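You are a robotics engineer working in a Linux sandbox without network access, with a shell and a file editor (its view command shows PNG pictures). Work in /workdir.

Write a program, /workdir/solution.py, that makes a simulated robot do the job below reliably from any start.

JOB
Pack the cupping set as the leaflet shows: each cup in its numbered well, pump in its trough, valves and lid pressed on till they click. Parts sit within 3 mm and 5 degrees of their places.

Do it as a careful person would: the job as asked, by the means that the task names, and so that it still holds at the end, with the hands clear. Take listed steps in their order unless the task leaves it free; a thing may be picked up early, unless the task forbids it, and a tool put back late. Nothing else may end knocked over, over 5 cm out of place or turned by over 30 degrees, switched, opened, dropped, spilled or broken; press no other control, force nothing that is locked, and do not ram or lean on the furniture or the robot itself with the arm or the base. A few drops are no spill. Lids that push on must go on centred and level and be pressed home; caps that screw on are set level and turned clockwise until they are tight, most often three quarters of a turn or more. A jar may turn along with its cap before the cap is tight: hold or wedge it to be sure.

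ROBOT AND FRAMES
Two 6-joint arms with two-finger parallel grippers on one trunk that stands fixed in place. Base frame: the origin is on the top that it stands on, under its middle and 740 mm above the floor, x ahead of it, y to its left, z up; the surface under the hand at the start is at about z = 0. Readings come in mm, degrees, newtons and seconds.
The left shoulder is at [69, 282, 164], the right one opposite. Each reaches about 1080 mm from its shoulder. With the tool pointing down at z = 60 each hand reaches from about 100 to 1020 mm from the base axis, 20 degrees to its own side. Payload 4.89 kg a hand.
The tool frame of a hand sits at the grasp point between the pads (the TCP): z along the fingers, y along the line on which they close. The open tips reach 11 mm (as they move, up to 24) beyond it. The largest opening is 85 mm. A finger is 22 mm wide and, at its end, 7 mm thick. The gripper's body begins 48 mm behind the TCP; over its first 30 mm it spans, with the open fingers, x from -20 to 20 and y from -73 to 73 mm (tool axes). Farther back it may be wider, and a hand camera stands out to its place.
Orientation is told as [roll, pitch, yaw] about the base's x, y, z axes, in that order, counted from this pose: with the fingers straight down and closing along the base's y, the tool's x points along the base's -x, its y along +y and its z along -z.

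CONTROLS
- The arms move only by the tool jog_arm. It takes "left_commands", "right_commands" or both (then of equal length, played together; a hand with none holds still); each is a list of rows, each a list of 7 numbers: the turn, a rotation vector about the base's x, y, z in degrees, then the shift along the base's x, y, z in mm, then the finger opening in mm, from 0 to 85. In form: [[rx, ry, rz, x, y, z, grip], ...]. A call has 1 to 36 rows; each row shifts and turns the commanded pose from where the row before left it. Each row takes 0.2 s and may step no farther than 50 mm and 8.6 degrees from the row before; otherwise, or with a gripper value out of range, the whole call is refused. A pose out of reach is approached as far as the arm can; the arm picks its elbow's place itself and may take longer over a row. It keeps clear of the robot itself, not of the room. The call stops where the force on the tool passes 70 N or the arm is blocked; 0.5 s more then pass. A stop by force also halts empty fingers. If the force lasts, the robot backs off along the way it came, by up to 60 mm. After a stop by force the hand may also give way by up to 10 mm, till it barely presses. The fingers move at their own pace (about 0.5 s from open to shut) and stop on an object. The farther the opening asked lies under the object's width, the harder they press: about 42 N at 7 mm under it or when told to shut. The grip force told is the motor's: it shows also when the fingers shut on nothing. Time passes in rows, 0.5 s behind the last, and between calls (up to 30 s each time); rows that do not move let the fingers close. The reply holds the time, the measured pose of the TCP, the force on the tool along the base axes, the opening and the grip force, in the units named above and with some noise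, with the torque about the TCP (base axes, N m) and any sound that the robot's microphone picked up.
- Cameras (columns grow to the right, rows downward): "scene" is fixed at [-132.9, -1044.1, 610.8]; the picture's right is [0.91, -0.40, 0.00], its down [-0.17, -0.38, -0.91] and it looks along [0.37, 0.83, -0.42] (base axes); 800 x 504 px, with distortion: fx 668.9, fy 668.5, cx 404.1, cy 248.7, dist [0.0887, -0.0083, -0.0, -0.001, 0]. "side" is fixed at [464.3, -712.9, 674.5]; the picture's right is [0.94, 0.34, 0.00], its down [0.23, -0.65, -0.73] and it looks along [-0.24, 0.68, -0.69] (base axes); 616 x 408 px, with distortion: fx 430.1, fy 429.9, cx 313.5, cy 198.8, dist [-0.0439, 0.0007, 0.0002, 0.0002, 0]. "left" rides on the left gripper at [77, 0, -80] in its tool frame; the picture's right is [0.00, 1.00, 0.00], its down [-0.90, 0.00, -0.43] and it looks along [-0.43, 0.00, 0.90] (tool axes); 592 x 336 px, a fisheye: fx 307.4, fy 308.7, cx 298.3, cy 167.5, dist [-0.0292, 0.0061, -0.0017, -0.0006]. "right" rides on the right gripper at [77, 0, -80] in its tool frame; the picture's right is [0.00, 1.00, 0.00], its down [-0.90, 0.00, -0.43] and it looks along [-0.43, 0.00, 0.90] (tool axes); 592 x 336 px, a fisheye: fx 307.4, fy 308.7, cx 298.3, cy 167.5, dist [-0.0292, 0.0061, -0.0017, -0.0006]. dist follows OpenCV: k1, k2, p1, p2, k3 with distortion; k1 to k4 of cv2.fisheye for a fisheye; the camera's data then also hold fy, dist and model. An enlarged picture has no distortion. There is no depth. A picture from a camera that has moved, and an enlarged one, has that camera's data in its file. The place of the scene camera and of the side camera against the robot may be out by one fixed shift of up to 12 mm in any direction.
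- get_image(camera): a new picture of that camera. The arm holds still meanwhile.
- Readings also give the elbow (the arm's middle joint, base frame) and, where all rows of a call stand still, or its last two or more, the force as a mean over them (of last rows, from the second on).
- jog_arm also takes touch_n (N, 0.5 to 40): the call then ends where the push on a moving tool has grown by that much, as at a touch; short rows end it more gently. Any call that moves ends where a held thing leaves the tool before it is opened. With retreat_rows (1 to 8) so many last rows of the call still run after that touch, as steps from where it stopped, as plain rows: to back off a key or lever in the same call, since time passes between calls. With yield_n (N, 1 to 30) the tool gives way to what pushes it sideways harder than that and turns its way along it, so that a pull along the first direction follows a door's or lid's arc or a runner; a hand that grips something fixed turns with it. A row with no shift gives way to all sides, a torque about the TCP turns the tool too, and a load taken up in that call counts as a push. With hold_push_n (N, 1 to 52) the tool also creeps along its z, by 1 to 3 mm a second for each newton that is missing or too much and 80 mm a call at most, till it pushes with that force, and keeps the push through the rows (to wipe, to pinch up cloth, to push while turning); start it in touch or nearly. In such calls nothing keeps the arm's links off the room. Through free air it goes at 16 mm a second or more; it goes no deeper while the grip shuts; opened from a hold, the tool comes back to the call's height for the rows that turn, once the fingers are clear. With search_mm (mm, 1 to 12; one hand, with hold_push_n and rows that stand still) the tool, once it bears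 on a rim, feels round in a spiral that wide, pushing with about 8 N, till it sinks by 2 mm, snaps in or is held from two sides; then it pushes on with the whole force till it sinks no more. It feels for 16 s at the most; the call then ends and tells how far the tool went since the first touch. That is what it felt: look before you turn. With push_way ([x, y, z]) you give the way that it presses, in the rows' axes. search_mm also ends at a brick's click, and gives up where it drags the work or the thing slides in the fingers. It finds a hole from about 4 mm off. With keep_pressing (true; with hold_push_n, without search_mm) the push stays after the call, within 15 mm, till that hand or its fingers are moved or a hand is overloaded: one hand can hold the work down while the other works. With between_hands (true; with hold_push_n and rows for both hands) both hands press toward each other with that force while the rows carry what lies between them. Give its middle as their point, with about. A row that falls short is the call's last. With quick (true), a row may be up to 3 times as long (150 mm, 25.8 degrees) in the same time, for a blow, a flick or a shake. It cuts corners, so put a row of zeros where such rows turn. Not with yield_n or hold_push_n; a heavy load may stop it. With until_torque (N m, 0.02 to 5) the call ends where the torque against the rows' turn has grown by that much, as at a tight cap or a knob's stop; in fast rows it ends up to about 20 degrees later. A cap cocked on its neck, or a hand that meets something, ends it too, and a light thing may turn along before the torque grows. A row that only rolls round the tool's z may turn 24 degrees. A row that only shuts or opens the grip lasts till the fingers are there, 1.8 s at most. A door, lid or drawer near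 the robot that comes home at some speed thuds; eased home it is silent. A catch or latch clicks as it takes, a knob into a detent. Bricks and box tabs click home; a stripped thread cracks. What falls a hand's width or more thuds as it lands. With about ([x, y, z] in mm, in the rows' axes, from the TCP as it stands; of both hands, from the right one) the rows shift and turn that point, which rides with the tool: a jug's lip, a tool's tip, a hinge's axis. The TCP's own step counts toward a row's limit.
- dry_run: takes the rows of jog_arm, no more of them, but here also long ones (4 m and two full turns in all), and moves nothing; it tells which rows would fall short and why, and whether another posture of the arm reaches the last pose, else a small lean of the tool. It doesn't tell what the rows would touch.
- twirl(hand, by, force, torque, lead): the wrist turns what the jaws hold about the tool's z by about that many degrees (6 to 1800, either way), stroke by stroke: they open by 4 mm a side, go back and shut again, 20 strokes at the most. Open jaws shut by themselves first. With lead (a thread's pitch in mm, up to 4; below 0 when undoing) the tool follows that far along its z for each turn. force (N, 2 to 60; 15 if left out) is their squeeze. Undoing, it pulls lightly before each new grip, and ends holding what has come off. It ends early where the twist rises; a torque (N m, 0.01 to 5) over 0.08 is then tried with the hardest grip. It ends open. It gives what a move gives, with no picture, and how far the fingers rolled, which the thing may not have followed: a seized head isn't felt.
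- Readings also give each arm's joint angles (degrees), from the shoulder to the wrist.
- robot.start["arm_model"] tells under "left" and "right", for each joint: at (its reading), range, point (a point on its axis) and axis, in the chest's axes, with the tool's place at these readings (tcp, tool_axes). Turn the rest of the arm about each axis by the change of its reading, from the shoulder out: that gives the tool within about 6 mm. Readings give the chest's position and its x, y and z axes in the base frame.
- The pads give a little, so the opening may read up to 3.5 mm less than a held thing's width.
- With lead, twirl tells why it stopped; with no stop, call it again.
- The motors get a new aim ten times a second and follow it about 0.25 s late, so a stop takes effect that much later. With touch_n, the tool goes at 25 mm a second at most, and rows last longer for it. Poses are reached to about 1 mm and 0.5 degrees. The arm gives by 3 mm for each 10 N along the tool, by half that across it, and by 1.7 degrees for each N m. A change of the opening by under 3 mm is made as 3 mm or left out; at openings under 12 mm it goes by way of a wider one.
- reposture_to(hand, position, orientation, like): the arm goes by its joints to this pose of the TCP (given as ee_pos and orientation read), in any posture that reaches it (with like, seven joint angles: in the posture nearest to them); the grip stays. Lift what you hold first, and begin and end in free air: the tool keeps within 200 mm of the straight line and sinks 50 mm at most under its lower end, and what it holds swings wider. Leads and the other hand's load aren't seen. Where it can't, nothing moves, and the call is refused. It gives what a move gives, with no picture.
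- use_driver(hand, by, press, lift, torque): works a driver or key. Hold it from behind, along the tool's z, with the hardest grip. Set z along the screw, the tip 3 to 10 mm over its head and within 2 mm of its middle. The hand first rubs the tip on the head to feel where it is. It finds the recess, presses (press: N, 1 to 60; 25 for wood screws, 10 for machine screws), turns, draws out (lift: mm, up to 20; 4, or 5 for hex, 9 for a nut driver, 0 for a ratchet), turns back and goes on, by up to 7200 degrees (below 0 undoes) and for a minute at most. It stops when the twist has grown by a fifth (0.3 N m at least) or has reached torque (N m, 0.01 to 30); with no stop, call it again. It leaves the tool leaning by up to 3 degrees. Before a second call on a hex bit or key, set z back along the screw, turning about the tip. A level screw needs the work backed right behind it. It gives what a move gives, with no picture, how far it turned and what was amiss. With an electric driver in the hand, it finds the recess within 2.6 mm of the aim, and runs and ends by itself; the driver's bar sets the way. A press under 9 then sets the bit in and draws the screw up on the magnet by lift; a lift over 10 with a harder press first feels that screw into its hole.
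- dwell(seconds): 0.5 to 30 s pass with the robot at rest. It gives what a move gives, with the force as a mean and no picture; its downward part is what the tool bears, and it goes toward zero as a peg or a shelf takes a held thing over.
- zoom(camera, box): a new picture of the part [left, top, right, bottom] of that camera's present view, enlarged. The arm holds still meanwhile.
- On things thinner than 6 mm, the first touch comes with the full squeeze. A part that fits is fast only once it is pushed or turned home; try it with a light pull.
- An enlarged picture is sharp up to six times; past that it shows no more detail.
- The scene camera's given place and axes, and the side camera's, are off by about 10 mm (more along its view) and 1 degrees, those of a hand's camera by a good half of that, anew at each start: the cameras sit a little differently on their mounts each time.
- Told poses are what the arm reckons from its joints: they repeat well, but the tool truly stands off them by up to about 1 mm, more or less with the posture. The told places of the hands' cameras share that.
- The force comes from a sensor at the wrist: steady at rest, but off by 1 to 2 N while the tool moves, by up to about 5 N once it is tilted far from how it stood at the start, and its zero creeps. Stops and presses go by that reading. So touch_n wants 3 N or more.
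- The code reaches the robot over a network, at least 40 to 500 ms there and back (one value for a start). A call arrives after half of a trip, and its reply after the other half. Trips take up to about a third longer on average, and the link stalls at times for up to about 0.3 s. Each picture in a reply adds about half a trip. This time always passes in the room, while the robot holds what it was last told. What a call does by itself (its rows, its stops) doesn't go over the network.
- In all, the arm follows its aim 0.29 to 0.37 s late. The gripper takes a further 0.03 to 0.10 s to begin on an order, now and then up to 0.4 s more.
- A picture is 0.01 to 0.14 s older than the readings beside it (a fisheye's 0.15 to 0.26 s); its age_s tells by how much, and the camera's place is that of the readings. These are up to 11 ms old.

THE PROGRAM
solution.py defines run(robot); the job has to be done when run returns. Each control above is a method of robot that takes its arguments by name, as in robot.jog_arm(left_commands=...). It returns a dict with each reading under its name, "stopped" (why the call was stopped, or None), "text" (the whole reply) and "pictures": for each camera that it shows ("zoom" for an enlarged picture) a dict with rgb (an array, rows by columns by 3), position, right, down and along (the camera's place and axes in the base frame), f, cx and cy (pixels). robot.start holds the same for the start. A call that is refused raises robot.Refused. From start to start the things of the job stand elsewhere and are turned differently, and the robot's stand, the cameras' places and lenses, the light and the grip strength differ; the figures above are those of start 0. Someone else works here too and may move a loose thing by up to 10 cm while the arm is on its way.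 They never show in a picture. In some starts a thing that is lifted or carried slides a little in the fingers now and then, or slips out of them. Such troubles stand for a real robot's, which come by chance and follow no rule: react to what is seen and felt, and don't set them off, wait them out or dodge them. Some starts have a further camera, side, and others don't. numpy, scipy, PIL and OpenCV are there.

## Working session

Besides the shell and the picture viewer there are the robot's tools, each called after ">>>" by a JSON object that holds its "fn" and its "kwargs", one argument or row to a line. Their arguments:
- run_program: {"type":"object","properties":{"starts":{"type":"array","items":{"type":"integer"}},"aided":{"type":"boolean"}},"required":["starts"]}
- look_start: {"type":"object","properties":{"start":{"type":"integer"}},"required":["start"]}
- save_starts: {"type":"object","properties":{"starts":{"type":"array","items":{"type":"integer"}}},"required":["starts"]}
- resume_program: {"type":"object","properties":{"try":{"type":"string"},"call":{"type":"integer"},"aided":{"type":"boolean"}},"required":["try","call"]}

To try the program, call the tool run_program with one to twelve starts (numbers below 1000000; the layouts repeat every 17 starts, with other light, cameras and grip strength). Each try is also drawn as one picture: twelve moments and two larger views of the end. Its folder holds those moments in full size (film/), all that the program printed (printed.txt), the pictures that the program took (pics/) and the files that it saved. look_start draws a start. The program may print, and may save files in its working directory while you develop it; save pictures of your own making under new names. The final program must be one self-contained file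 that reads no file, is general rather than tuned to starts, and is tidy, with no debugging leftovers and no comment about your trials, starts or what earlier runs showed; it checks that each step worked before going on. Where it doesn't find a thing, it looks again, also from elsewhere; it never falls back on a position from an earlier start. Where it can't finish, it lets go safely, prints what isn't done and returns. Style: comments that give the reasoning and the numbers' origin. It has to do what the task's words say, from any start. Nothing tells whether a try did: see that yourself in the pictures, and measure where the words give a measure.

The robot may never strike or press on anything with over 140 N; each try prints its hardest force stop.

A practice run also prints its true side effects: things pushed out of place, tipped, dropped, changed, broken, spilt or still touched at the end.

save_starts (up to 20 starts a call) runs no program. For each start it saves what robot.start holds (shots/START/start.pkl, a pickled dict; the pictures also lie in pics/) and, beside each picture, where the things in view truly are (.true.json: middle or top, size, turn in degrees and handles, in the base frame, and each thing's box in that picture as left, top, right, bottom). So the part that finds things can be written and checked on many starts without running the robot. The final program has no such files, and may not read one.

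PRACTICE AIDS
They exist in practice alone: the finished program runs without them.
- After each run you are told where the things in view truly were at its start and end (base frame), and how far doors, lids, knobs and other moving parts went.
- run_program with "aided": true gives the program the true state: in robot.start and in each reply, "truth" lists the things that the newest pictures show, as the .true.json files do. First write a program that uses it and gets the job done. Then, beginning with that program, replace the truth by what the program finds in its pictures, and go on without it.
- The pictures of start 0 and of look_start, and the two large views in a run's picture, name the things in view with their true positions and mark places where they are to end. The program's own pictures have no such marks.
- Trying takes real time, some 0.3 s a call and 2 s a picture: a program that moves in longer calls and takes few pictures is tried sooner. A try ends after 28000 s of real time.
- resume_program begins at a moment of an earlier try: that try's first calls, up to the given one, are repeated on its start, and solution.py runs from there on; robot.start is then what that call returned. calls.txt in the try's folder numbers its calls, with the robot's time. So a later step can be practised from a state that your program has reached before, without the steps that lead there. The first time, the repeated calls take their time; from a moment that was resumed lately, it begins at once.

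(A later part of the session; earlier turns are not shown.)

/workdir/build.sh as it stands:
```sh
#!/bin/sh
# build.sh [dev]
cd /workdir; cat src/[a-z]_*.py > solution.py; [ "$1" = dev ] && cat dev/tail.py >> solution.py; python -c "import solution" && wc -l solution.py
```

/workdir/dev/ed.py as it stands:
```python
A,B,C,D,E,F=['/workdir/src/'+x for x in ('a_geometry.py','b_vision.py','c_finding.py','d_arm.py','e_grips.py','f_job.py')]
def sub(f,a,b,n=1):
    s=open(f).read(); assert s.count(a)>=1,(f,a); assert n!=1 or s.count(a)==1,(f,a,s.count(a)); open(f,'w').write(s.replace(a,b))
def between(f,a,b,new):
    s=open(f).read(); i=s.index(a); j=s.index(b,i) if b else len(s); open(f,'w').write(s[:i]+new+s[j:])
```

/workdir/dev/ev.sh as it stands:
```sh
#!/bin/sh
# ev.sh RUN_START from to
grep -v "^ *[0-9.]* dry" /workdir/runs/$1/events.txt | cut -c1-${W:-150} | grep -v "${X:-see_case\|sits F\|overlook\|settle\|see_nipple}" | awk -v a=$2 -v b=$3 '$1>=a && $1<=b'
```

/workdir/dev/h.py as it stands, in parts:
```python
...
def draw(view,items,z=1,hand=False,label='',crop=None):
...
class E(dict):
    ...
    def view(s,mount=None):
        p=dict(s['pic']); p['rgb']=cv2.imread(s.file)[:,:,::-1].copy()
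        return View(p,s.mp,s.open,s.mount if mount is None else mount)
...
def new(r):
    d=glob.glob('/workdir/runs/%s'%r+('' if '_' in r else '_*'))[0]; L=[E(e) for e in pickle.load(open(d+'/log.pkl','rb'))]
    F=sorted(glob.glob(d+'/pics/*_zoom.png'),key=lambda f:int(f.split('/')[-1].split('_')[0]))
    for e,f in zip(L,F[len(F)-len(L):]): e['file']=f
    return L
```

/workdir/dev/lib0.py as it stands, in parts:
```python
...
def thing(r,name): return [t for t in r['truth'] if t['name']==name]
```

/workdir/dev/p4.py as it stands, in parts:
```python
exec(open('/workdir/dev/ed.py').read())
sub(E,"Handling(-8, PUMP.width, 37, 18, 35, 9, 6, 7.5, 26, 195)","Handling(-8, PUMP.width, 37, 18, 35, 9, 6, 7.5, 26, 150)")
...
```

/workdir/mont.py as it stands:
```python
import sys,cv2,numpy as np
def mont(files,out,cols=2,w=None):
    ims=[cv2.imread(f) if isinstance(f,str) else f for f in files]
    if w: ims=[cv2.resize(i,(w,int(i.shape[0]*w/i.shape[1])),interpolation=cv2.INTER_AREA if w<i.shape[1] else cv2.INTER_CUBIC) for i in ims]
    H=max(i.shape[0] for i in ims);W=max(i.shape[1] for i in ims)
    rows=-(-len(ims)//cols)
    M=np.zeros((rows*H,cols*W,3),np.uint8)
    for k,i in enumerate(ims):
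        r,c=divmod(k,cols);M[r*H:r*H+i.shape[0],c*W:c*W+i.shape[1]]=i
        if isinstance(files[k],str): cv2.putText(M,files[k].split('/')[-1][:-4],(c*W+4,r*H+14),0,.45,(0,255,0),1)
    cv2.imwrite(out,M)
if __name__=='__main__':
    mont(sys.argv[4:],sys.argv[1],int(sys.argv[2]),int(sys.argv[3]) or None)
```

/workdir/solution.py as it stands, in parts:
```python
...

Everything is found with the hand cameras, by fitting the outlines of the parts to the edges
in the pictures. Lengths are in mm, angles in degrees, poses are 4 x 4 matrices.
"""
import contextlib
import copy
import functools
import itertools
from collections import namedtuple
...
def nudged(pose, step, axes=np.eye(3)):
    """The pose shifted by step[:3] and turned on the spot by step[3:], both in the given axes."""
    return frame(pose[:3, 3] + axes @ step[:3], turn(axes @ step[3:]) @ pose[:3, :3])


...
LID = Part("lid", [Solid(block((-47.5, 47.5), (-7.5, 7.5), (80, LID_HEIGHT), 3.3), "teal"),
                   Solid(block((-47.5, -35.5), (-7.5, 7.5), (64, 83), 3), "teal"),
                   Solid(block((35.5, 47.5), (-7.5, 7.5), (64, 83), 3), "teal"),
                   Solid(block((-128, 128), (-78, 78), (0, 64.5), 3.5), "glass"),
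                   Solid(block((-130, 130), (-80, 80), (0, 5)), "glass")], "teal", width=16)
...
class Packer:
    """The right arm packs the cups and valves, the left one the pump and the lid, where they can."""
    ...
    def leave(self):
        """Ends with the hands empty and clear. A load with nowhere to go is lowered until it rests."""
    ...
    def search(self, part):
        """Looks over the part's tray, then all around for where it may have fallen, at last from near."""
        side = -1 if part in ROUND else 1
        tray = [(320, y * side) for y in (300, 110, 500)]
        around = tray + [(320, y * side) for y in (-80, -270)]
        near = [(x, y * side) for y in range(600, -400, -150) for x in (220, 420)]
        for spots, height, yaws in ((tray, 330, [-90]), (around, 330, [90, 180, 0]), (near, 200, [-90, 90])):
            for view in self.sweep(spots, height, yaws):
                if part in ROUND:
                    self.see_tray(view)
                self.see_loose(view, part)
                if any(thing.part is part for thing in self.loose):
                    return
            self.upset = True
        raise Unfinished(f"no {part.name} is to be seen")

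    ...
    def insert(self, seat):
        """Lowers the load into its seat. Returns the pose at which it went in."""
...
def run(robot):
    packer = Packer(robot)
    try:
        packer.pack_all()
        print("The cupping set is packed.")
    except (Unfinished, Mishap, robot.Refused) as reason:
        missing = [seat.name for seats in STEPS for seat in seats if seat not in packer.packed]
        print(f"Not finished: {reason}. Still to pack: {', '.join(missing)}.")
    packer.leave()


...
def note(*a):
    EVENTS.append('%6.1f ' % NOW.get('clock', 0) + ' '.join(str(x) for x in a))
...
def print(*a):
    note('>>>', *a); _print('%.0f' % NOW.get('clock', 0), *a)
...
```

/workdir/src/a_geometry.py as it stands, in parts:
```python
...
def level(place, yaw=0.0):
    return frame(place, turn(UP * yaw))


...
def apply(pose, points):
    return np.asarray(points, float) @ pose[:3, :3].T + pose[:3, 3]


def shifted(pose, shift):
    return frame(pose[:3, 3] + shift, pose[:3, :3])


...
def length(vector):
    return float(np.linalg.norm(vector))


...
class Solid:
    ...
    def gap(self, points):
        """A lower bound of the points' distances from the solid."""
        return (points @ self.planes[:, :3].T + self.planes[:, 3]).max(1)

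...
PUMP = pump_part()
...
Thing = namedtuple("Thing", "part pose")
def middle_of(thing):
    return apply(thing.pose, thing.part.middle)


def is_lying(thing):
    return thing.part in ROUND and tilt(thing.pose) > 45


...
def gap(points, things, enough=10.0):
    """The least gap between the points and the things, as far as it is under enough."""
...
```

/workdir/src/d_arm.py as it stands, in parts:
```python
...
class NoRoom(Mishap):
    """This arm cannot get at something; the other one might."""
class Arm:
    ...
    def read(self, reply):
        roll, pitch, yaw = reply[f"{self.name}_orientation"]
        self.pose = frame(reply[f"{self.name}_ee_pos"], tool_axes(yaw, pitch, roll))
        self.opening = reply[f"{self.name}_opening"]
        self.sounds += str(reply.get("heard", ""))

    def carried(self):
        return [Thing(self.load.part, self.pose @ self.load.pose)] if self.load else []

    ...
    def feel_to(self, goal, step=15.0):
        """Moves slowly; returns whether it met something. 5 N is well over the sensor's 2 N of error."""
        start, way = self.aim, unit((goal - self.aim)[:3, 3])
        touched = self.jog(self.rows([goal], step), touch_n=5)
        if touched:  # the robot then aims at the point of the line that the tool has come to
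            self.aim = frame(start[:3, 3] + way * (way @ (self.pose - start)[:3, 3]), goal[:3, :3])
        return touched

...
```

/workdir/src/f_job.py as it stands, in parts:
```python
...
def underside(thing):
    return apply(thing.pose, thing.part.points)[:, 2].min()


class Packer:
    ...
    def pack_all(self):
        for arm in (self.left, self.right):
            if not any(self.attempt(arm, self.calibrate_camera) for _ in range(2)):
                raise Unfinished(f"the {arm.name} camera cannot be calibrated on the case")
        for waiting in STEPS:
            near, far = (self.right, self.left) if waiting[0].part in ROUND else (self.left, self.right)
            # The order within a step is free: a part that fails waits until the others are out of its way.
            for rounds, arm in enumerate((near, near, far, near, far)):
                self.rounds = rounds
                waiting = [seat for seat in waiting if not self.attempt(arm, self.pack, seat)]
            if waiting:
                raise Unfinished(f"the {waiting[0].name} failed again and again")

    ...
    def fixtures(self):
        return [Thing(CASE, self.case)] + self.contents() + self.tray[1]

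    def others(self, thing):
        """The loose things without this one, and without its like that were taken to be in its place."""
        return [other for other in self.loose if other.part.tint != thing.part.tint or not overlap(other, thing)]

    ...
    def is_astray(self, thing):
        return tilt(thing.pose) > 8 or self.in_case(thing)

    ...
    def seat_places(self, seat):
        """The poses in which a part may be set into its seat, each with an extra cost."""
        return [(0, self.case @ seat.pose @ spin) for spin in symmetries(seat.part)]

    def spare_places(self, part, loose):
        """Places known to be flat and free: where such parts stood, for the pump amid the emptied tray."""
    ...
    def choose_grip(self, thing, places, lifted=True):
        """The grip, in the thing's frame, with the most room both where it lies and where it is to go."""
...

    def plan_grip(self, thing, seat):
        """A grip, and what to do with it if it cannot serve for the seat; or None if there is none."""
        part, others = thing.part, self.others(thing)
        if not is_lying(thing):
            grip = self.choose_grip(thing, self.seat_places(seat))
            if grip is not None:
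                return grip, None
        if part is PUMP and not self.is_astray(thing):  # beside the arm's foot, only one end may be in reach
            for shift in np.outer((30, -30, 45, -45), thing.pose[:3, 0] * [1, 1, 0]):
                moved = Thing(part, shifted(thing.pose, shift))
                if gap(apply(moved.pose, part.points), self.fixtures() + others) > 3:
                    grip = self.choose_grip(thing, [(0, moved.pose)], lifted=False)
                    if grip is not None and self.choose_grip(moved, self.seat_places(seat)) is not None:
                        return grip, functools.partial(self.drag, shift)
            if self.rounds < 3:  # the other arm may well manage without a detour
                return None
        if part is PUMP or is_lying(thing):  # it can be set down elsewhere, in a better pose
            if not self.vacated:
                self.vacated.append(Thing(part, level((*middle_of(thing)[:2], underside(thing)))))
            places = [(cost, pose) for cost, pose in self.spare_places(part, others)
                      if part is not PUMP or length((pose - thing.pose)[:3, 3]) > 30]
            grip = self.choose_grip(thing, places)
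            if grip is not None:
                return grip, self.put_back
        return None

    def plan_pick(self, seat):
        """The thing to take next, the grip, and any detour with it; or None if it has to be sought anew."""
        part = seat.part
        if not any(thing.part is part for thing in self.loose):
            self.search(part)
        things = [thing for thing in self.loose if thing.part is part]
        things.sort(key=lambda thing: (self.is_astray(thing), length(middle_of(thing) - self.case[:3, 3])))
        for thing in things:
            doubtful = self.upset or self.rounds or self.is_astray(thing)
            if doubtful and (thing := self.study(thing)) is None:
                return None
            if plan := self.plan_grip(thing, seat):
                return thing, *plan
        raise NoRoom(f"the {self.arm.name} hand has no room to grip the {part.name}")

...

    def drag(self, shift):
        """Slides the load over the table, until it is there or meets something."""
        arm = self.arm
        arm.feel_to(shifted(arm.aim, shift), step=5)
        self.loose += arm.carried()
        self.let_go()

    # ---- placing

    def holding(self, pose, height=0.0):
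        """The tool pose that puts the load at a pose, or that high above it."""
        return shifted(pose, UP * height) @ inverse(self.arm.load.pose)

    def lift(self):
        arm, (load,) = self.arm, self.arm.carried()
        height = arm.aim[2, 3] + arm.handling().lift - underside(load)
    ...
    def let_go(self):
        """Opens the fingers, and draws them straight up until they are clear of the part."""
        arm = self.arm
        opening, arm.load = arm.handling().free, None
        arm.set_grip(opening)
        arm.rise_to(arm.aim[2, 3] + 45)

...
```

```bash
cd /workdir && cat > dev/p5.py <<'E'
exec(open('/workdir/dev/ed.py').read())
between(F,'''    def plan_grip(self, thing, seat):''','''    def plan_pick''','''    def plan_grip(self, thing, seat):
        """A grip, and what to do with it if it cannot serve for the seat; or None if there is none."""
        part = thing.part
        if not is_lying(thing):
            grip = self.choose_grip(thing, self.seat_places(seat))
            if grip is not None:
                return grip, None
        if is_lying(thing) or part is PUMP and self.is_astray(thing):
            return self.plan_move(thing)
        if part is PUMP and self.rounds > 2:  # by then the other arm has had its turn
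            return self.plan_move(thing) or self.plan_drag(thing, seat)
        return None

    def plan_move(self, thing):
        """To set a thing down elsewhere, in a better pose."""
        part = thing.part
        if not self.vacated:
            self.vacated.append(Thing(part, level((*middle_of(thing)[:2], underside(thing)))))
        places = [(cost, pose) for cost, pose in self.spare_places(part, self.others(thing))
                  if part is not PUMP or length((pose - thing.pose)[:3, 3]) > 30]
        grip = self.choose_grip(thing, places)
        return None if grip is None else (grip, self.put_back)

    def plan_drag(self, thing, seat):
        """To slide the pump lengthwise until its balance is in reach; beside an arm's foot, only one end is."""
        for shift in np.outer((30, -30, 45, -45), thing.pose[:3, 0] * [1, 1, 0]):
            moved = Thing(thing.part, shifted(thing.pose, shift))
            if gap(apply(moved.pose, thing.part.points), self.fixtures() + self.others(thing)) > 3:
                grip = self.choose_grip(thing, [(0, moved.pose)], lifted=False)
                if grip is not None and self.choose_grip(moved, self.seat_places(seat)) is not None:
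                    return grip, functools.partial(self.drag, shift)
        return None

''')
between(F,'''    def drag(self, shift):''','''    # ---- placing''','''    def drag(self, shift):
        arm = self.arm
        blocked = arm.feel_to(shifted(arm.aim, shift), step=5)
        self.loose += arm.carried()
        self.let_go()
        if blocked:
            raise NoRoom("the pump cannot be slid any farther")

''')
sub(F,"enumerate((near, near, far, near, far))","enumerate((near, near, far, near, far, near))")
E
python3 dev/p5.py; ./build.sh dev
```

```text
1779 solution.py
```

>>> {"fn": "run_program", "kwargs": {
  "starts": [69,87,39,41,42,43],
  "aided": true
}}

```text
start 69: the program ran to its end; ended at 915 s after 849 calls; force stops 0; side effects: none; picture: runs/041_start69/film.png
truly, at the start (base frame, mm): cupping case middle [258.0, 98.0, 17.0], turned -30.0 degrees; largest suction cup middle [380.0, -323.0, 36.0], turned -103.0 degrees; large suction cup middle [416.0, -168.0, 36.0], turned -103.0 degrees; middle suction cup middle [305.0, -270.0, 36.0], turned -103.0 degrees; small suction cup middle [403.0, -247.0, 36.0], turned -103.0 degrees; smallest suction cup middle [333.0, -174.0, 36.0], turned -103.0 degrees; hand suction pump middle [184.0, 371.0, 14.0], turned -87.0 degrees; yellow valve middle [244.0, -115.0, 15.0], turned 77.0 degrees; yellow valve middle [233.0, -160.0, 15.0], turned 77.0 degrees; yellow valve middle [223.0, -204.0, 15.0], turned 77.0 degrees; yellow valve middle [212.0, -249.0, 15.0], turned 77.0 degrees; yellow valve middle [202.0, -294.0, 15.0], turned 77.0 degrees; cupping case lid middle [421.0, 398.0, 62.0], turned -91.0 degrees; black pump tray middle [366.0, 399.0, 7.0], turned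 -91.0 degrees; cupping set leaflet middle [634.0, 98.0, 133.0], turned -90.0 degrees; black cupping tray middle [306.0, -224.0, 6.0], turned -103.0 degrees
truly, at the end (base frame, mm): cupping case middle [258.0, 98.0, 17.0], turned -30.0 degrees; largest suction cup middle [201.0, 173.0, 38.0], turned -101.0 degrees; large suction cup middle [260.0, 139.0, 38.0], turned -104.0 degrees; middle suction cup middle [314.0, 107.0, 38.0], turned -88.0 degrees; small suction cup middle [361.0, 79.0, 38.0], turned -57.0 degrees; smallest suction cup middle [325.0, 16.0, 38.0], turned -101.0 degrees; hand suction pump middle [211.0, 78.0, 31.0], turned -31.0 degrees; yellow valve middle [201.0, 173.0, 73.0], turned 76.0 degrees; yellow valve middle [260.0, 139.0, 73.0], turned 77.0 degrees; yellow valve middle [314.0, 107.0, 73.0], turned 76.0 degrees; yellow valve middle [361.0, 79.0, 73.0], turned 77.0 degrees; yellow valve middle [325.0, 16.0, 73.0], turned 76.0 degrees; cupping case lid middle [258.0, 98.0, 74.0], turned 150.0 degrees
547 Setback: the left hand has no room to grip the pump.
566 Setback: the left hand has no room to grip the pump.
615 Setback: the right hand has no room to grip the pump.
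908 The cupping set is packed.

start 87: the program ran to its end; ended at 841 s after 533 calls; force stops 0; side effects: none; picture: runs/041_start87/film.png
truly, at the start (base frame, mm): cupping case middle [320.0, 130.0, 17.0], turned 22.0 degrees; largest suction cup middle [412.0, -243.0, 36.0], turned -92.0 degrees; large suction cup middle [418.0, -83.0, 36.0], turned -92.0 degrees; middle suction cup middle [329.0, -205.0, 36.0], turned -92.0 degrees; small suction cup middle [420.0, -163.0, 36.0], turned -92.0 degrees; smallest suction cup middle [337.0, -105.0, 36.0], turned -92.0 degrees; hand suction pump middle [275.0, 465.0, 18.0], turned 100.0 degrees; yellow valve middle [239.0, -64.0, 15.0], turned 88.0 degrees; yellow valve middle [237.0, -110.0, 15.0], turned 88.0 degrees; yellow valve middle [235.0, -156.0, 15.0], turned 88.0 degrees; yellow valve middle [234.0, -202.0, 15.0], turned 88.0 degrees; yellow valve middle [232.0, -248.0, 15.0], turned 88.0 degrees; cupping case lid middle [410.0, 445.0, 62.0], turned -90.0 degrees; cupping set leaflet middle [633.0, 155.0, 133.0], turned -93.0 degrees; black cupping tray middle [320.0, -159.0, 6.0], turned -92.0 degrees; black pump tray middle [355.0, 445.0, 7.0], turned -90.0 degrees
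truly, at the end (base frame, mm): cupping case middle [320.0, 130.0, 17.0], turned 22.0 degrees; largest suction cup middle [226.0, 132.0, 38.0], turned -98.0 degrees; large suction cup middle [290.0, 158.0, 38.0], turned -26.0 degrees; middle suction cup middle [349.0, 180.0, 38.0], turned -84.0 degrees; small suction cup middle [399.0, 199.0, 38.0], turned -38.0 degrees; smallest suction cup middle [426.0, 133.0, 38.0], turned -100.0 degrees; hand suction pump middle [305.0, 81.0, 31.0], turned 22.0 degrees; yellow valve middle [226.0, 132.0, 73.0], turned 94.0 degrees; yellow valve middle [290.0, 158.0, 73.0], turned 97.0 degrees; yellow valve middle [349.0, 180.0, 73.0], turned 94.0 degrees; yellow valve middle [399.0, 199.0, 73.0], turned 95.0 degrees; yellow valve middle [426.0, 133.0, 73.0], turned 94.0 degrees; cupping case lid middle [320.0, 130.0, 74.0], turned -158.0 degrees
131 Setback: the cup 2 is no longer under the fingers.
652 Setback: the left hand has no room to grip the pump.
668 Setback: the left hand has no room to grip the pump.
834 The cupping set is packed.

start 39: the program ran to its end; ended at 753 s after 480 calls; force stops 0; side effects: none; picture: runs/041_start39/film.png
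truly, at the start (base frame, mm): cupping case middle [322.0, 28.0, 17.0], turned -8.0 degrees; largest suction cup middle [402.0, -350.0, 36.0], turned -98.0 degrees; large suction cup middle [423.0, -192.0, 36.0], turned -98.0 degrees; middle suction cup middle [322.0, -304.0, 36.0], turned -98.0 degrees; small suction cup middle [417.0, -272.0, 36.0], turned -98.0 degrees; smallest suction cup middle [340.0, -206.0, 36.0], turned -98.0 degrees; hand suction pump middle [271.0, 379.0, 18.0], turned -77.0 degrees; yellow valve middle [246.0, -156.0, 15.0], turned 82.0 degrees; yellow valve middle [240.0, -201.0, 15.0], turned 82.0 degrees; yellow valve middle [234.0, -247.0, 15.0], turned 82.0 degrees; yellow valve middle [228.0, -293.0, 15.0], turned 82.0 degrees; yellow valve middle [222.0, -338.0, 15.0], turned 82.0 degrees; cupping case lid middle [481.0, 428.0, 57.0], turned 177.0 degrees; cupping set leaflet middle [635.0, 40.0, 133.0], turned -90.0 degrees; black pump tray middle [363.0, 359.0, 7.0], turned -94.0 degrees; black cupping tray middle [318.0, -258.0, 6.0], turned -98.0 degrees
truly, at the end (base frame, mm): cupping case middle [322.0, 28.0, 17.0], turned -8.0 degrees; largest suction cup middle [239.0, 75.0, 38.0], turned -89.0 degrees; large suction cup middle [308.0, 67.0, 38.0], turned -73.0 degrees; middle suction cup middle [370.0, 59.0, 38.0], turned -89.0 degrees; small suction cup middle [425.0, 51.0, 38.0], turned -59.0 degrees; smallest suction cup middle [416.0, -20.0, 38.0], turned -76.0 degrees; hand suction pump middle [286.0, -8.0, 31.0], turned -7.0 degrees; yellow valve middle [239.0, 75.0, 73.0], turned 92.0 degrees; yellow valve middle [308.0, 67.0, 73.0], turned 90.0 degrees; yellow valve middle [370.0, 59.0, 73.0], turned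 90.0 degrees; yellow valve middle [425.0, 51.0, 73.0], turned 89.0 degrees; yellow valve middle [416.0, -20.0, 73.0], turned 75.0 degrees; cupping case lid middle [322.0, 28.0, 74.0], turned 172.0 degrees
745 The cupping set is packed.

start 41: the program ran to its end; ended at 742 s after 480 calls; force stops 0; side effects: none; picture: runs/041_start41/film.png
truly, at the start (base frame, mm): cupping case middle [349.0, 21.0, 17.0], turned -18.0 degrees; largest suction cup middle [411.0, -355.0, 36.0], turned -89.0 degrees; large suction cup middle [408.0, -195.0, 36.0], turned -89.0 degrees; middle suction cup middle [325.0, -321.0, 36.0], turned -89.0 degrees; small suction cup middle [415.0, -275.0, 36.0], turned -89.0 degrees; smallest suction cup middle [329.0, -221.0, 36.0], turned -89.0 degrees; hand suction pump middle [255.0, 353.0, 18.0], turned -113.0 degrees; yellow valve middle [228.0, -186.0, 15.0], turned 91.0 degrees; yellow valve middle [229.0, -232.0, 15.0], turned 91.0 degrees; yellow valve middle [230.0, -278.0, 15.0], turned 91.0 degrees; yellow valve middle [230.0, -324.0, 15.0], turned 91.0 degrees; yellow valve middle [231.0, -370.0, 15.0], turned 91.0 degrees; cupping case lid middle [478.0, 378.0, 60.0], turned 169.0 degrees; cupping set leaflet middle [628.0, -35.0, 133.0], turned -89.0 degrees; black pump tray middle [353.0, 355.0, 7.0], turned -91.0 degrees; black cupping tray middle [315.0, -276.0, 6.0], turned -89.0 degrees
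truly, at the end (base frame, mm): cupping case middle [349.0, 21.0, 17.0], turned -18.0 degrees; largest suction cup middle [277.0, 82.0, 38.0], turned -93.0 degrees; large suction cup middle [342.0, 62.0, 38.0], turned -77.0 degrees; middle suction cup middle [402.0, 43.0, 38.0], turned -77.0 degrees; small suction cup middle [453.0, 25.0, 38.0], turned 15.0 degrees; smallest suction cup middle [432.0, -42.0, 38.0], turned -91.0 degrees; hand suction pump middle [307.0, -8.0, 31.0], turned -17.0 degrees; yellow valve middle [277.0, 82.0, 73.0], turned 87.0 degrees; yellow valve middle [342.0, 62.0, 73.0], turned 88.0 degrees; yellow valve middle [402.0, 43.0, 73.0], turned 88.0 degrees; yellow valve middle [453.0, 25.0, 73.0], turned 88.0 degrees; yellow valve middle [432.0, -42.0, 73.0], turned 88.0 degrees; cupping case lid middle [349.0, 21.0, 74.0], turned 162.0 degrees
212 Setback: the cup 4 is no longer under the fingers.
735 The cupping set is packed.

start 42: the program ran to its end; ended at 815 s after 458 calls; force stops 0; side effects: none; picture: runs/041_start42/film.png
truly, at the start (base frame, mm): cupping case middle [363.0, 16.0, 17.0], turned 163.0 degrees; largest suction cup middle [383.0, -380.0, 36.0], turned -101.0 degrees; large suction cup middle [413.0, -223.0, 36.0], turned -101.0 degrees; middle suction cup middle [306.0, -330.0, 36.0], turned -101.0 degrees; small suction cup middle [403.0, -303.0, 36.0], turned -101.0 degrees; smallest suction cup middle [330.0, -233.0, 36.0], turned -101.0 degrees; hand suction pump middle [269.0, 336.0, 18.0], turned 93.0 degrees; yellow valve middle [238.0, -178.0, 15.0], turned 79.0 degrees; yellow valve middle [230.0, -223.0, 15.0], turned 79.0 degrees; yellow valve middle [221.0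, -268.0, 15.0], turned 79.0 degrees; yellow valve middle [213.0, -313.0, 15.0], turned 79.0 degrees; yellow valve middle [204.0, -359.0, 15.0], turned 79.0 degrees; cupping case lid middle [466.0, 405.0, 60.0], turned 15.0 degrees; cupping set leaflet middle [639.0, 41.0, 133.0], turned -90.0 degrees; black cupping tray middle [305.0, -284.0, 6.0], turned -101.0 degrees; black pump tray middle [354.0, 362.0, 7.0], turned -88.0 degrees
truly, at the end (base frame, mm): cupping case middle [363.0, 16.0, 17.0], turned 163.0 degrees; largest suction cup middle [437.0, -45.0, 38.0], turned -102.0 degrees; large suction cup middle [371.0, -25.0, 38.0], turned -86.0 degrees; middle suction cup middle [311.0, -7.0, 38.0], turned -77.0 degrees; small suction cup middle [258.0, 9.0, 38.0], turned -59.0 degrees; smallest suction cup middle [279.0, 79.0, 38.0], turned -87.0 degrees; hand suction pump middle [406.0, 45.0, 31.0], turned 163.0 degrees; yellow valve middle [437.0, -45.0, 73.0], turned 78.0 degrees; yellow valve middle [371.0, -25.0, 73.0], turned 77.0 degrees; yellow valve middle [311.0, -7.0, 73.0], turned 77.0 degrees; yellow valve middle [258.0, 9.0, 73.0], turned 78.0 degrees; yellow valve middle [279.0, 79.0, 73.0], turned 77.0 degrees; cupping case lid middle [363.0, 16.0, 74.0], turned -17.0 degrees
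807 The cupping set is packed.

start 43: the program ran to its end; ended at 809 s after 455 calls; force stops 0; side effects: none; picture: runs/041_start43/film.png
truly, at the start (base frame, mm): cupping case middle [281.0, 38.0, 17.0], turned 20.0 degrees; largest suction cup middle [402.0, -397.0, 36.0], turned -106.0 degrees; large suction cup middle [445.0, -243.0, 36.0], turned -106.0 degrees; middle suction cup middle [330.0, -340.0, 36.0], turned -106.0 degrees; small suction cup middle [428.0, -321.0, 36.0], turned -106.0 degrees; smallest suction cup middle [361.0, -245.0, 36.0], turned -106.0 degrees; hand suction pump middle [279.0, 344.0, 18.0], turned -93.0 degrees; yellow valve middle [275.0, -183.0, 15.0], turned 74.0 degrees; yellow valve middle [262.0, -227.0, 15.0], turned 74.0 degrees; yellow valve middle [250.0, -271.0, 15.0], turned 74.0 degrees; yellow valve middle [238.0, -316.0, 15.0], turned 74.0 degrees; yellow valve middle [225.0, -360.0, 15.0], turned 74.0 degrees; cupping case lid middle [419.0, 332.0, 62.0], turned -93.0 degrees; cupping set leaflet middle [634.0, 0.0, 133.0], turned -90.0 degrees; black pump tray middle [364.0, 335.0, 7.0], turned -93.0 degrees; black cupping tray middle [332.0, -294.0, 6.0], turned -106.0 degrees
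truly, at the end (base frame, mm): cupping case middle [281.0, 38.0, 17.0], turned 20.0 degrees; largest suction cup middle [186.0, 42.0, 38.0], turned -104.0 degrees; large suction cup middle [252.0, 66.0, 38.0], turned -114.0 degrees; middle suction cup middle [310.0, 88.0, 38.0], turned -131.0 degrees; small suction cup middle [362.0, 107.0, 38.0], turned -142.0 degrees; smallest suction cup middle [387.0, 39.0, 38.0], turned -97.0 degrees; hand suction pump middle [265.0, -9.0, 31.0], turned 21.0 degrees; yellow valve middle [186.0, 42.0, 73.0], turned 79.0 degrees; yellow valve middle [252.0, 66.0, 73.0], turned 80.0 degrees; yellow valve middle [310.0, 88.0, 73.0], turned 79.0 degrees; yellow valve middle [362.0, 107.0, 73.0], turned 80.0 degrees; yellow valve middle [387.0, 39.0, 73.0], turned 79.0 degrees; cupping case lid middle [281.0, 38.0, 74.0], turned -160.0 degrees
797 The cupping set is packed.
```

```bash
cd /workdir && cat > dev/fake.py <<'E'
_pick = Packer.pick
FAKES = {'cup 3': (50, 40, 12), 'cup 5': (-12, 9, 5), 'valve 2': (-30, -80, -20), 'valve 4': (8, -18, -8), 'pump': (20, 60, 25), 'lid': (-20, -35, 10)}
def pick(self, seat):
    _pick(self, seat)
    if seat.name in FAKES:
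        x, y, a = FAKES.pop(seat.name); note('FAKE', seat.name)
        self.case = nudged(self.case, np.array([x, y, 0, 0, 0, a], float))
Packer.pick = pick
E
./build.sh dev; cat dev/fake.py >> solution.py
```

```text
1779 solution.py
```

>>> {"fn": "run_program", "kwargs": {
  "starts": [45,47],
  "aided": true
}}

```text
start 45: the program ran to its end; ended at 1456 s after 719 calls; force stops 0; side effects: none; picture: runs/042_start45/film.png
truly, at the start (base frame, mm): cupping case middle [369.0, 28.0, 17.0], turned -1.0 degrees; largest suction cup middle [385.0, -371.0, 36.0], turned -94.0 degrees; large suction cup middle [395.0, -211.0, 36.0], turned -94.0 degrees; middle suction cup middle [302.0, -330.0, 36.0], turned -94.0 degrees; small suction cup middle [395.0, -291.0, 36.0], turned -94.0 degrees; smallest suction cup middle [314.0, -231.0, 36.0], turned -94.0 degrees; hand suction pump middle [263.0, 330.0, 18.0], turned -95.0 degrees; yellow valve middle [216.0, -187.0, 15.0], turned 86.0 degrees; yellow valve middle [213.0, -233.0, 15.0], turned 86.0 degrees; yellow valve middle [210.0, -279.0, 15.0], turned 86.0 degrees; yellow valve middle [207.0, -325.0, 15.0], turned 86.0 degrees; yellow valve middle [204.0, -371.0, 15.0], turned 86.0 degrees; cupping case lid middle [514.0, 386.0, 60.0], turned -171.0 degrees; cupping set leaflet middle [627.0, 1.0, 133.0], turned -86.0 degrees; black pump tray middle [371.0, 369.0, 7.0], turned -90.0 degrees; black cupping tray middle [295.0, -285.0, 6.0], turned -94.0 degrees
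truly, at the end (base frame, mm): cupping case middle [369.0, 28.0, 17.0], turned -1.0 degrees; largest suction cup middle [283.0, 67.0, 38.0], turned -93.0 degrees; large suction cup middle [351.0, 65.0, 38.0], turned -66.0 degrees; middle suction cup middle [415.0, 61.0, 38.0], turned 73.0 degrees; small suction cup middle [468.0, 60.0, 38.0], turned -51.0 degrees; smallest suction cup middle [467.0, -11.0, 38.0], turned -96.0 degrees; hand suction pump middle [335.0, -12.0, 31.0], turned -2.0 degrees; yellow valve middle [283.0, 67.0, 73.0], turned 85.0 degrees; yellow valve middle [351.0, 65.0, 73.0], turned 117.0 degrees; yellow valve middle [415.0, 61.0, 73.0], turned 100.0 degrees; yellow valve middle [468.0, 60.0, 73.0], turned 96.0 degrees; yellow valve middle [467.0, -11.0, 73.0], turned 84.0 degrees; cupping case lid middle [369.0, 28.0, 74.0], turned 179.0 degrees
200 Setback: the cup 3 is no longer under the fingers.
273 Setback: the case is not where it was.
584 Setback: the case is not where it was.
955 Setback: the case is not where it was.
1303 Setback: the case is not where it was.
1447 The cupping set is packed.

start 47: the program ran to its end; ended at 1261 s after 713 calls; force stops 0; side effects: none; picture: runs/042_start47/film.png
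truly, at the start (base frame, mm): cupping case middle [327.0, 29.0, 17.0], turned -175.0 degrees; largest suction cup middle [384.0, -361.0, 36.0], turned -100.0 degrees; large suction cup middle [411.0, -203.0, 36.0], turned -100.0 degrees; middle suction cup middle [306.0, -312.0, 36.0], turned -100.0 degrees; small suction cup middle [402.0, -283.0, 36.0], turned -100.0 degrees; smallest suction cup middle [328.0, -214.0, 36.0], turned -100.0 degrees; hand suction pump middle [237.0, 314.0, 19.0], turned -110.0 degrees; yellow valve middle [236.0, -161.0, 15.0], turned 80.0 degrees; yellow valve middle [228.0, -206.0, 15.0], turned 80.0 degrees; yellow valve middle [220.0, -252.0, 15.0], turned 80.0 degrees; yellow valve middle [212.0, -297.0, 15.0], turned 80.0 degrees; yellow valve middle [204.0, -342.0, 15.0], turned 80.0 degrees; cupping case lid middle [482.0, 417.0, 60.0], turned -178.0 degrees; cupping set leaflet middle [639.0, 68.0, 133.0], turned -88.0 degrees; black cupping tray middle [304.0, -266.0, 6.0], turned -100.0 degrees; black pump tray middle [354.0, 368.0, 7.0], turned -92.0 degrees
truly, at the end (base frame, mm): cupping case middle [327.0, 29.0, 17.0], turned -175.0 degrees; largest suction cup middle [419.0, 2.0, 38.0], turned -95.0 degrees; large suction cup middle [350.0, -4.0, 38.0], turned -120.0 degrees; middle suction cup middle [287.0, -11.0, 38.0], turned -34.0 degrees; small suction cup middle [232.0, -16.0, 38.0], turned -41.0 degrees; smallest suction cup middle [226.0, 56.0, 38.0], turned -94.0 degrees; hand suction pump middle [354.0, 72.0, 31.0], turned -175.0 degrees; yellow valve middle [350.0, -4.0, 73.0], turned 88.0 degrees; yellow valve middle [419.0, 2.0, 73.0], turned 86.0 degrees; yellow valve middle [287.0, -11.0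, 73.0], turned 117.0 degrees; yellow valve middle [226.0, 56.0, 73.0], turned 149.0 degrees; yellow valve middle [232.0, -16.0, 73.0], turned 84.0 degrees; cupping case lid middle [327.0, 29.0, 74.0], turned -175.0 degrees
187 Setback: the case is not where it was.
393 Setback: the valve is no longer under the fingers.
500 Setback: the case is not where it was.
698 Setback: the case is not where it was.
967 Setback: the case is not where it was.
1122 Setback: the case is not where it was.
1255 The cupping set is packed.
```

```bash
cd /workdir && ls runs | tail -4 && wc -l src/*.py solution.py && grep -n "FAKE\|Setback" runs/042_start45/events.txt runs/042_start47/events.txt | cut -c1-130; X="see_case\|sits F\|overlook\|settle\|see_nipple\|see_loose\|see_load" dev/ev.sh 042_start45 940 1310 | cut -c1-140 | head -50
```

```text
041_start69
041_start87
042_start45
042_start47
   376 src/a_geometry.py
   195 src/b_vision.py
   176 src/c_finding.py
   206 src/d_arm.py
   123 src/e_grips.py
   615 src/f_job.py
  1787 solution.py
  3478 total
runs/042_start45/events.txt:55: 200.0 >>> Setback: the cup 3 is no longer under the fingers.
runs/042_start45/events.txt:71: 265.7 FAKE cup 3
runs/042_start45/events.txt:74: 272.7 >>> Setback: the case is not where it was.
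runs/042_start45/events.txt:130: 468.2 FAKE cup 5
runs/042_start45/events.txt:167: 578.4 FAKE valve 2
runs/042_start45/events.txt:170: 583.5 >>> Setback: the case is not where it was.
runs/042_start45/events.txt:233: 801.5 FAKE valve 4
runs/042_start45/events.txt:279: 948.1 FAKE pump
runs/042_start45/events.txt:282: 955.1 >>> Setback: the case is not where it was.
runs/042_start45/events.txt:359:1295.4 FAKE lid
runs/042_start45/events.txt:362:1303.4 >>> Setback: the case is not where it was.
runs/042_start47/events.txt:60: 182.5 FAKE cup 3
runs/042_start47/events.txt:63: 187.4 >>> Setback: the case is not where it was.
runs/042_start47/events.txt:119: 350.7 FAKE cup 5
runs/042_start47/events.txt:134: 393.4 >>> Setback: the valve is no longer under the fingers.
runs/042_start47/events.txt:167: 496.1 FAKE valve 2
runs/042_start47/events.txt:170: 500.0 >>> Setback: the case is not where it was.
runs/042_start47/events.txt:233: 693.5 FAKE valve 4
runs/042_start47/events.txt:236: 698.3 >>> Setback: the case is not where it was.
runs/042_start47/events.txt:308: 962.6 FAKE pump
runs/042_start47/events.txt:311: 967.0 >>> Setback: the case is not where it was.
runs/042_start47/events.txt:381:1114.6 FAKE lid
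runs/042_start47/events.txt:387:1121.7 >>> Setback: the case is not where it was.
 940.6 pic 93 #505 grasp/reach_round [260.3 307.2  66.6 -95.2  25. ]
 945.1    reach_round s0.00 err [-0.2 -0.7 -0.5] yaw -95.1/-95 tilt 0.3/0 tool [262.1 321.3  35.9 -95.1  24.7]
 948.1    grasp pump open 27.5 held [-0.4  0.  19.6]
 948.1 FAKE pump
 955.1 pic 94 #513 pack/insert [383.6  41.7 181.6  23.3  25.6]
 955.1 >>> Setback: the case is not where it was.
 970.5    feel_to touch z 17.5
1017.7    study s0.95 [ 297.6 -288.    17.7] err [-0.4 -1.  -0.3] yaw 29.6/29 tilt 0.9/1
1048.5 pic 102 #548 pick/pick [ 290.3 -289.4  143.4 -150.3    0.8]
1057.2 pic 103 #551 grasp/reach_round [ 290.8 -290.5   69.2 -150.3    0.3]
1061.7    reach_round s0.00 err [-0.5 -0.8 -0.5] yaw 29.7/29 tilt 0.1/1 tool [ 291.4 -291.2   33.4 -150.3    0.1]
1064.7    grasp pump open 27.5 held [ 7.1  0.  16. ]
1070.2 pic 104 #559 pack/insert [328.7 -10.7 179.8 178.9   0.3]
1076.5 pic 105 #563 insert/aim_at [329.  -10.6  72.9 178.4   0.5]
1084.3 pic 106 #567 insert/swung [328.9 -11.   51.2 178.3   0.4]
1099.6    sits True s0.84 [-1.   0.1 -0.5] err [ 0.1 -0.9 -0.5] yaw -1.4/-2 tilt 0.5/0
1245.7    study s0.91 [513.1 385.5  60.3] err [-0.9 -0.5  0.3] yaw 8.9/-171 tilt 4.4/4
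1278.3 pic 126 #634 pick/pick [524.9 386.1 217.1   8.9   4.3]
1287.6 pic 127 #637 grasp/reach_round [519.3 385.8 150.7   8.9   4.3]
1292.3    reach_round s0.00 err [-1.4 -0.9  1.5] yaw 9.2/-171 tilt 4.6/4 tool [516.4 385.2 108.3   9.2   4.6]
1295.4    grasp lid open 16.0 held [ 0.   0.  94.7]
1295.4 FAKE lid
1303.4 pic 128 #647 pack/insert [347.8  -6.8 214.9   8.6   0.4]
1303.4 >>> Setback: the case is not where it was.
```

```bash
cd /workdir && grep -v "dry\|see_case\|settle" runs/042_start45/events.txt | awk '$1>=1095 && $1<=1250' | cut -c1-120; grep "see_loose" runs/042_start45/events.txt | awk '$1>=900 && $1<=1060' | cut -c1-100; cat > dev/t24.py <<'E'
exec(open('/workdir/dev/h.py').read())
L=new('042_start45'); ims=[]
for i in (109,110,111,112,113,114):
    e=L[i]; v=e.view(); ims.append(cv2.resize(draw(v,[],label=str(i)),(400,400)))
cv2.imwrite('/workdir/view/a.png',np.vstack([np.hstack(ims[:3]),np.hstack(ims[3:])]))
E
python3 dev/t24.py
```

```text
1099.6 pic 108 #576 sweep/overlook [323.5 -10.4 170.3  -1.7   0.2]
1099.6    sits True s0.84 [-1.   0.1 -0.5] err [ 0.1 -0.9 -0.5] yaw -1.4/-2 tilt 0.5/0
1104.4 pic 109 #579 sweep/overlook [323.8 368.9 330.4 -90.    1.1]
1104.4    see_loose 
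1110.4 pic 110 #582 sweep/overlook [320.1 180.8 329.8 -89.9   0.3]
1110.4    see_loose 
1117.7 pic 111 #585 sweep/overlook [332.1 575.3 328.9 -90.1   2.3]
1117.7    see_loose 
1127.9 pic 112 #588 sweep/overlook [324.4 227.8 329.4  90.    0.5]
1127.9    see_loose 
1135.5 pic 113 #591 sweep/overlook [319.5  39.6 330.1  90.    0.1]
1135.5    see_loose 
1143.7 pic 114 #594 sweep/overlook [332.4 434.3 330.4  89.8   2.2]
1143.7    see_loose 
1151.6 pic 115 #597 sweep/overlook [ 319.5 -149.9  329.8   89.9    0.1]
1151.6    see_loose 
1159.2 pic 116 #600 sweep/overlook [ 319.8 -340.   329.8   89.9    0.1]
1159.2    see_loose 
1171.9 pic 117 #604 sweep/overlook [ 374.1  348.8  329.5 -134.9    1. ]
1171.9    see_loose 
1178.7 pic 118 #607 sweep/overlook [390.7 110.5 330.2 179.9   0.2]
1178.7    see_loose 
1194.0 pic 119 #611 sweep/overlook [ 402.7  504.1  326.8 -179.9    2.1]
1194.0    see_loose 
1209.4 pic 120 #615 sweep/overlook [390.1 -78.9 330.1 179.9   0.3]
1209.4    see_loose 
1215.5 pic 121 #618 sweep/overlook [ 390.1 -269.3  329.1  180.     0.3]
1215.5    see_loose 
1227.0 pic 122 #621 sweep/overlook [274.6 248.6 330.3  45.1   0.8]
1227.0    see_loose l(510,385)
1237.5 pic 123 #624 sweep/overlook [504.9 404.6 189.6 -74.8   0.4]
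1241.6 pic 124 #627 sweep/overlook [489.9 385.2 189.5   0.2   0.4]
1245.7 pic 125 #630 sweep/overlook [504.6 365.5 190.2  74.9   0.3]
1245.7    see_loose l(513,386)
1245.7    see_loose l(513,385)
1245.7    see_loose l(513,385)
1245.7    study s0.91 [513.1 385.5  60.3] err [-0.9 -0.5  0.3] yaw 8.9/-171 tilt 4.4/4
 923.3    see_loose p(262,328)
 932.4    see_loose p(262,329)
1017.7    see_loose p(298,-288)
1017.7    see_loose p(297,-288)
1017.7    see_loose p(298,-288)
1048.5    see_loose p(297,-288)
```

View /workdir/view/a.png

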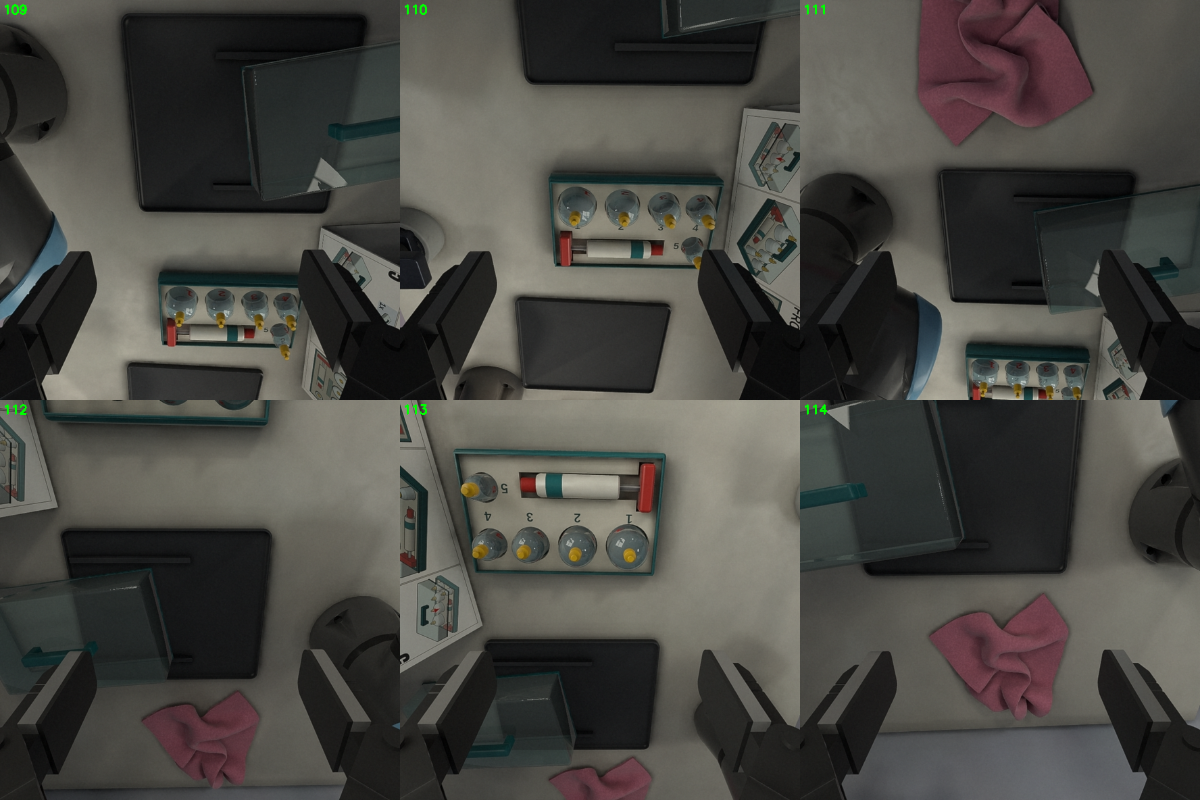

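```bash
cd /workdir && cat > dev/p6.py <<'E'
exec(open('/workdir/dev/ed.py').read())
sub(F,'''        tray = [(320, y * side) for y in (300, 110, 500)]
''','''        tray = [(320, y * side) for y in (300, 110, 500)]
        if part is LID:  # it may overhang its tray's far edge
            tray.insert(1, (450, 380))
''')
sub(A,'''Everything is found with the hand cameras, by fitting the outlines of the parts to the edges
in the pictures. Lengths are in mm, angles in degrees, poses are 4 x 4 matrices.
''','''Everything is found with the hand cameras, by fitting the outlines of the parts to the edges
in the pictures; the cameras are first calibrated on the case. Each part is looked at again just
before it is gripped, measured in the fingers, lowered until it touches, pressed home if it has a
catch, and inspected in its place. A step that fails is tried again, if need be with the other arm.

Lengths are in mm, angles in degrees, poses are 4 x 4 matrices in the base frame unless said otherwise.
''')
sub(F,'''        print(f"Not finished: {reason}. Still to pack: {', '.join(missing)}.")
    packer.leave()''','''        print(f"Not finished: {reason}. Still to pack: {', '.join(missing)}.")
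    finally:
        packer.leave()''')
sub(F,'''    def drag(self, shift):
''','''    def drag(self, shift):
        """Slides the pump over the table and lets it go, to be gripped anew."""
''')
E
python3 dev/p6.py; ./build.sh; python3 dev/unused.py; awk 'length>120' solution.py; grep -n -i "truth\|pickle\|open(\|debug\|trial\|start [0-9]\|layout\|earlier run" solution.py; cp -r src dev/src_v3; cp solution.py dev/solution_v3.py; grep -n "#" solution.py | sed 's/^\([0-9]*\):.*# /\1 /' | cut -c1-125 | grep -v "^[0-9]* ---" | head -90
```

```text
1699 solution.py
unused def run
23 the tool's axes at orientation [0, 0, 0]
187 no clear edge against the other
194 The sizes below were measured on the set itself.
195 the trays' floors above the table
196 these four are heights above the case's foot
201 x, y, radius
205 a valve's foot above its cup's foot, once it has clicked
207 the middle of the pump's axis in the case's frame
208 the heavy handle draws its centre of mass this far back
246 the tray as an obstacle
274 seen from outside, it hides its foot
281 a wall seen almost edge on blurs its rim with its foot
351 from the TCP back to the wrist's centre, by the arm's model
385 The hand cameras as told: at [77, 0, -80] in the tool's frame, tipped towards the fingers.
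388 For each tint: the mix of red, green and blue that falls at its outline, the blur in pixels, and
389 the least slope per pixel that stands out from the grain.
395 these may be darker or brighter than what lies behind them
408 finer than the orientation reading
416 The table and the insert are near grey, so the brighter dull pixels show the colour cast.
468 what is clipped has no cast
562 edges are good to about 0.6 pixel, the sizes to 0.15 mm
568 Neighbouring points err alike, so a view counts as no more than 40 of them.
580 The table between the arms' feet and the leaflet, which has drawings of all the parts on it.
583 a part bears out 0.6 to 0.9 of its outline, a wrong guess less than 0.4
632 these may rest on the edge of a tray
685 Its colour may be strongest at one end. With more ways to fit by chance, it has to fit better.
701 it may have come to rest half in a well
714 its turn about its own axis does not show, and is chosen so that its x points down
733 The arm stands off its told poses by about 0.3 mm and 0.07 degrees, differently in each view.
756 intrusion() errs on the safe side by at least this much
770 with the wrist nearer to its own foot than this, the arm meets itself
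776 well inside the range of every joint
801 a fisheye spreads angles evenly
919 the robot then aims at the point of the line that the tool has come to
950 The arm gives by 0.37 mm for each newton, and its aim has crept that far beyond the tool.
962 tips:  the height in the part's frame to which the pads' lowest corner comes
963 span:  its width between the pads
964 wide, shut, free: openings to come down over it, to grip it (7 mm under is the full grip), to let go
965 depth: how far it sinks from the rim of its place to its seat
966 drop:  how far over its seat it may be let go, so that the fingers stay off the case
967 play:  how far over its seat it may stop and yet be in; on the rim it stops at depth
968 hover: its height over the seat for the last look, which has to show the place under it
969 lift:  its height over the table on the way; the packed valves reach 84, and the pump's ends may sag
978 the height over its grip from which the hand looks at a thing and comes down
1001 a leaning pad reaches deepest with one corner, so that goes near the middle
1007 The pads' lower corner stays 2.5 mm off the floor, and lies well up the straight part of the wall.
1012 one that has rolled against a wall can still be taken by its ends
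1023 A roll lowers one finger's back, 24.5 mm from the axis, and that must stay over the case's insert.
1028 the middle of where the pads touch
1052 the last joint ends at 175, and corrections need some of that
1056 The lid's rails are 14 mm high; the wrist's joints are 60 mm in radius and must pass over a cup.
1077 The robot keeps its hand clear of itself, but not its load; the shoulder is up to 95 mm in radius.
1089 The leaflet's steps in their order, each with its parts' seats in the case's frame.
1112 the one at work
1113 its pose, as last seen
1115 the best support so far for the cups' tray, and its rim
1116 the seats that are filled
1117 the things seen lying about
1118 the things as they stood when they were taken up
1119 how often the present step's parts have all been tried
1120 the seat that was last worked at
1121 whether something may have fallen
1129 The order within a step is free: a part that fails waits until the others are out of its way.
1197 the free part of the picture is centred 20 degrees ahead
1198 near the arm's foot, a lean keeps the wrist farther out
1266 three corners tell its length from its width
1277 it may have fallen onto the case
1313 Too little of a valve shows to tell much more than its height, but it is too light to swing.
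1343 with its handle on the rim, it leans by 4 degrees
1345 The edges of an empty seat bear out up to 0.4 of an outline, and a cup's is faint on white.
1355 it may overhang its tray's far edge
1383 A fallen part that cannot be stood up at once is laid down so that the next grip can do it.
1425 by then the other arm has had its turn
1469 glare may hide it from a search, but not from a fit
1504 A last look from just over its top: it must still be there, and two views tell its height.
1511 an upright round part shows no yaw
1516 A finger may come down on a tray's rim; all but a valve can still be gripped from there.
1520 It is too small for the pictures to tell whether it stands on the tray or on the table.
1539 The pads centre and square the part; along them it stays as it stood.
1564 just above a lying pump's height, the arm's foot reaches out to 100 mm
1567 it needs 153 mm to turn, which the leaflet does not leave
1601 it would hide the nipple, if it were not held back from the camera's side
1621 fast only while it is above all else
1622 After a miss it is measured again; if it misses once more, the places around are tried.
1627 It goes down until it rests, unless the fingers would come down on the case before that.
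1674 an earlier try has left it in its place
```

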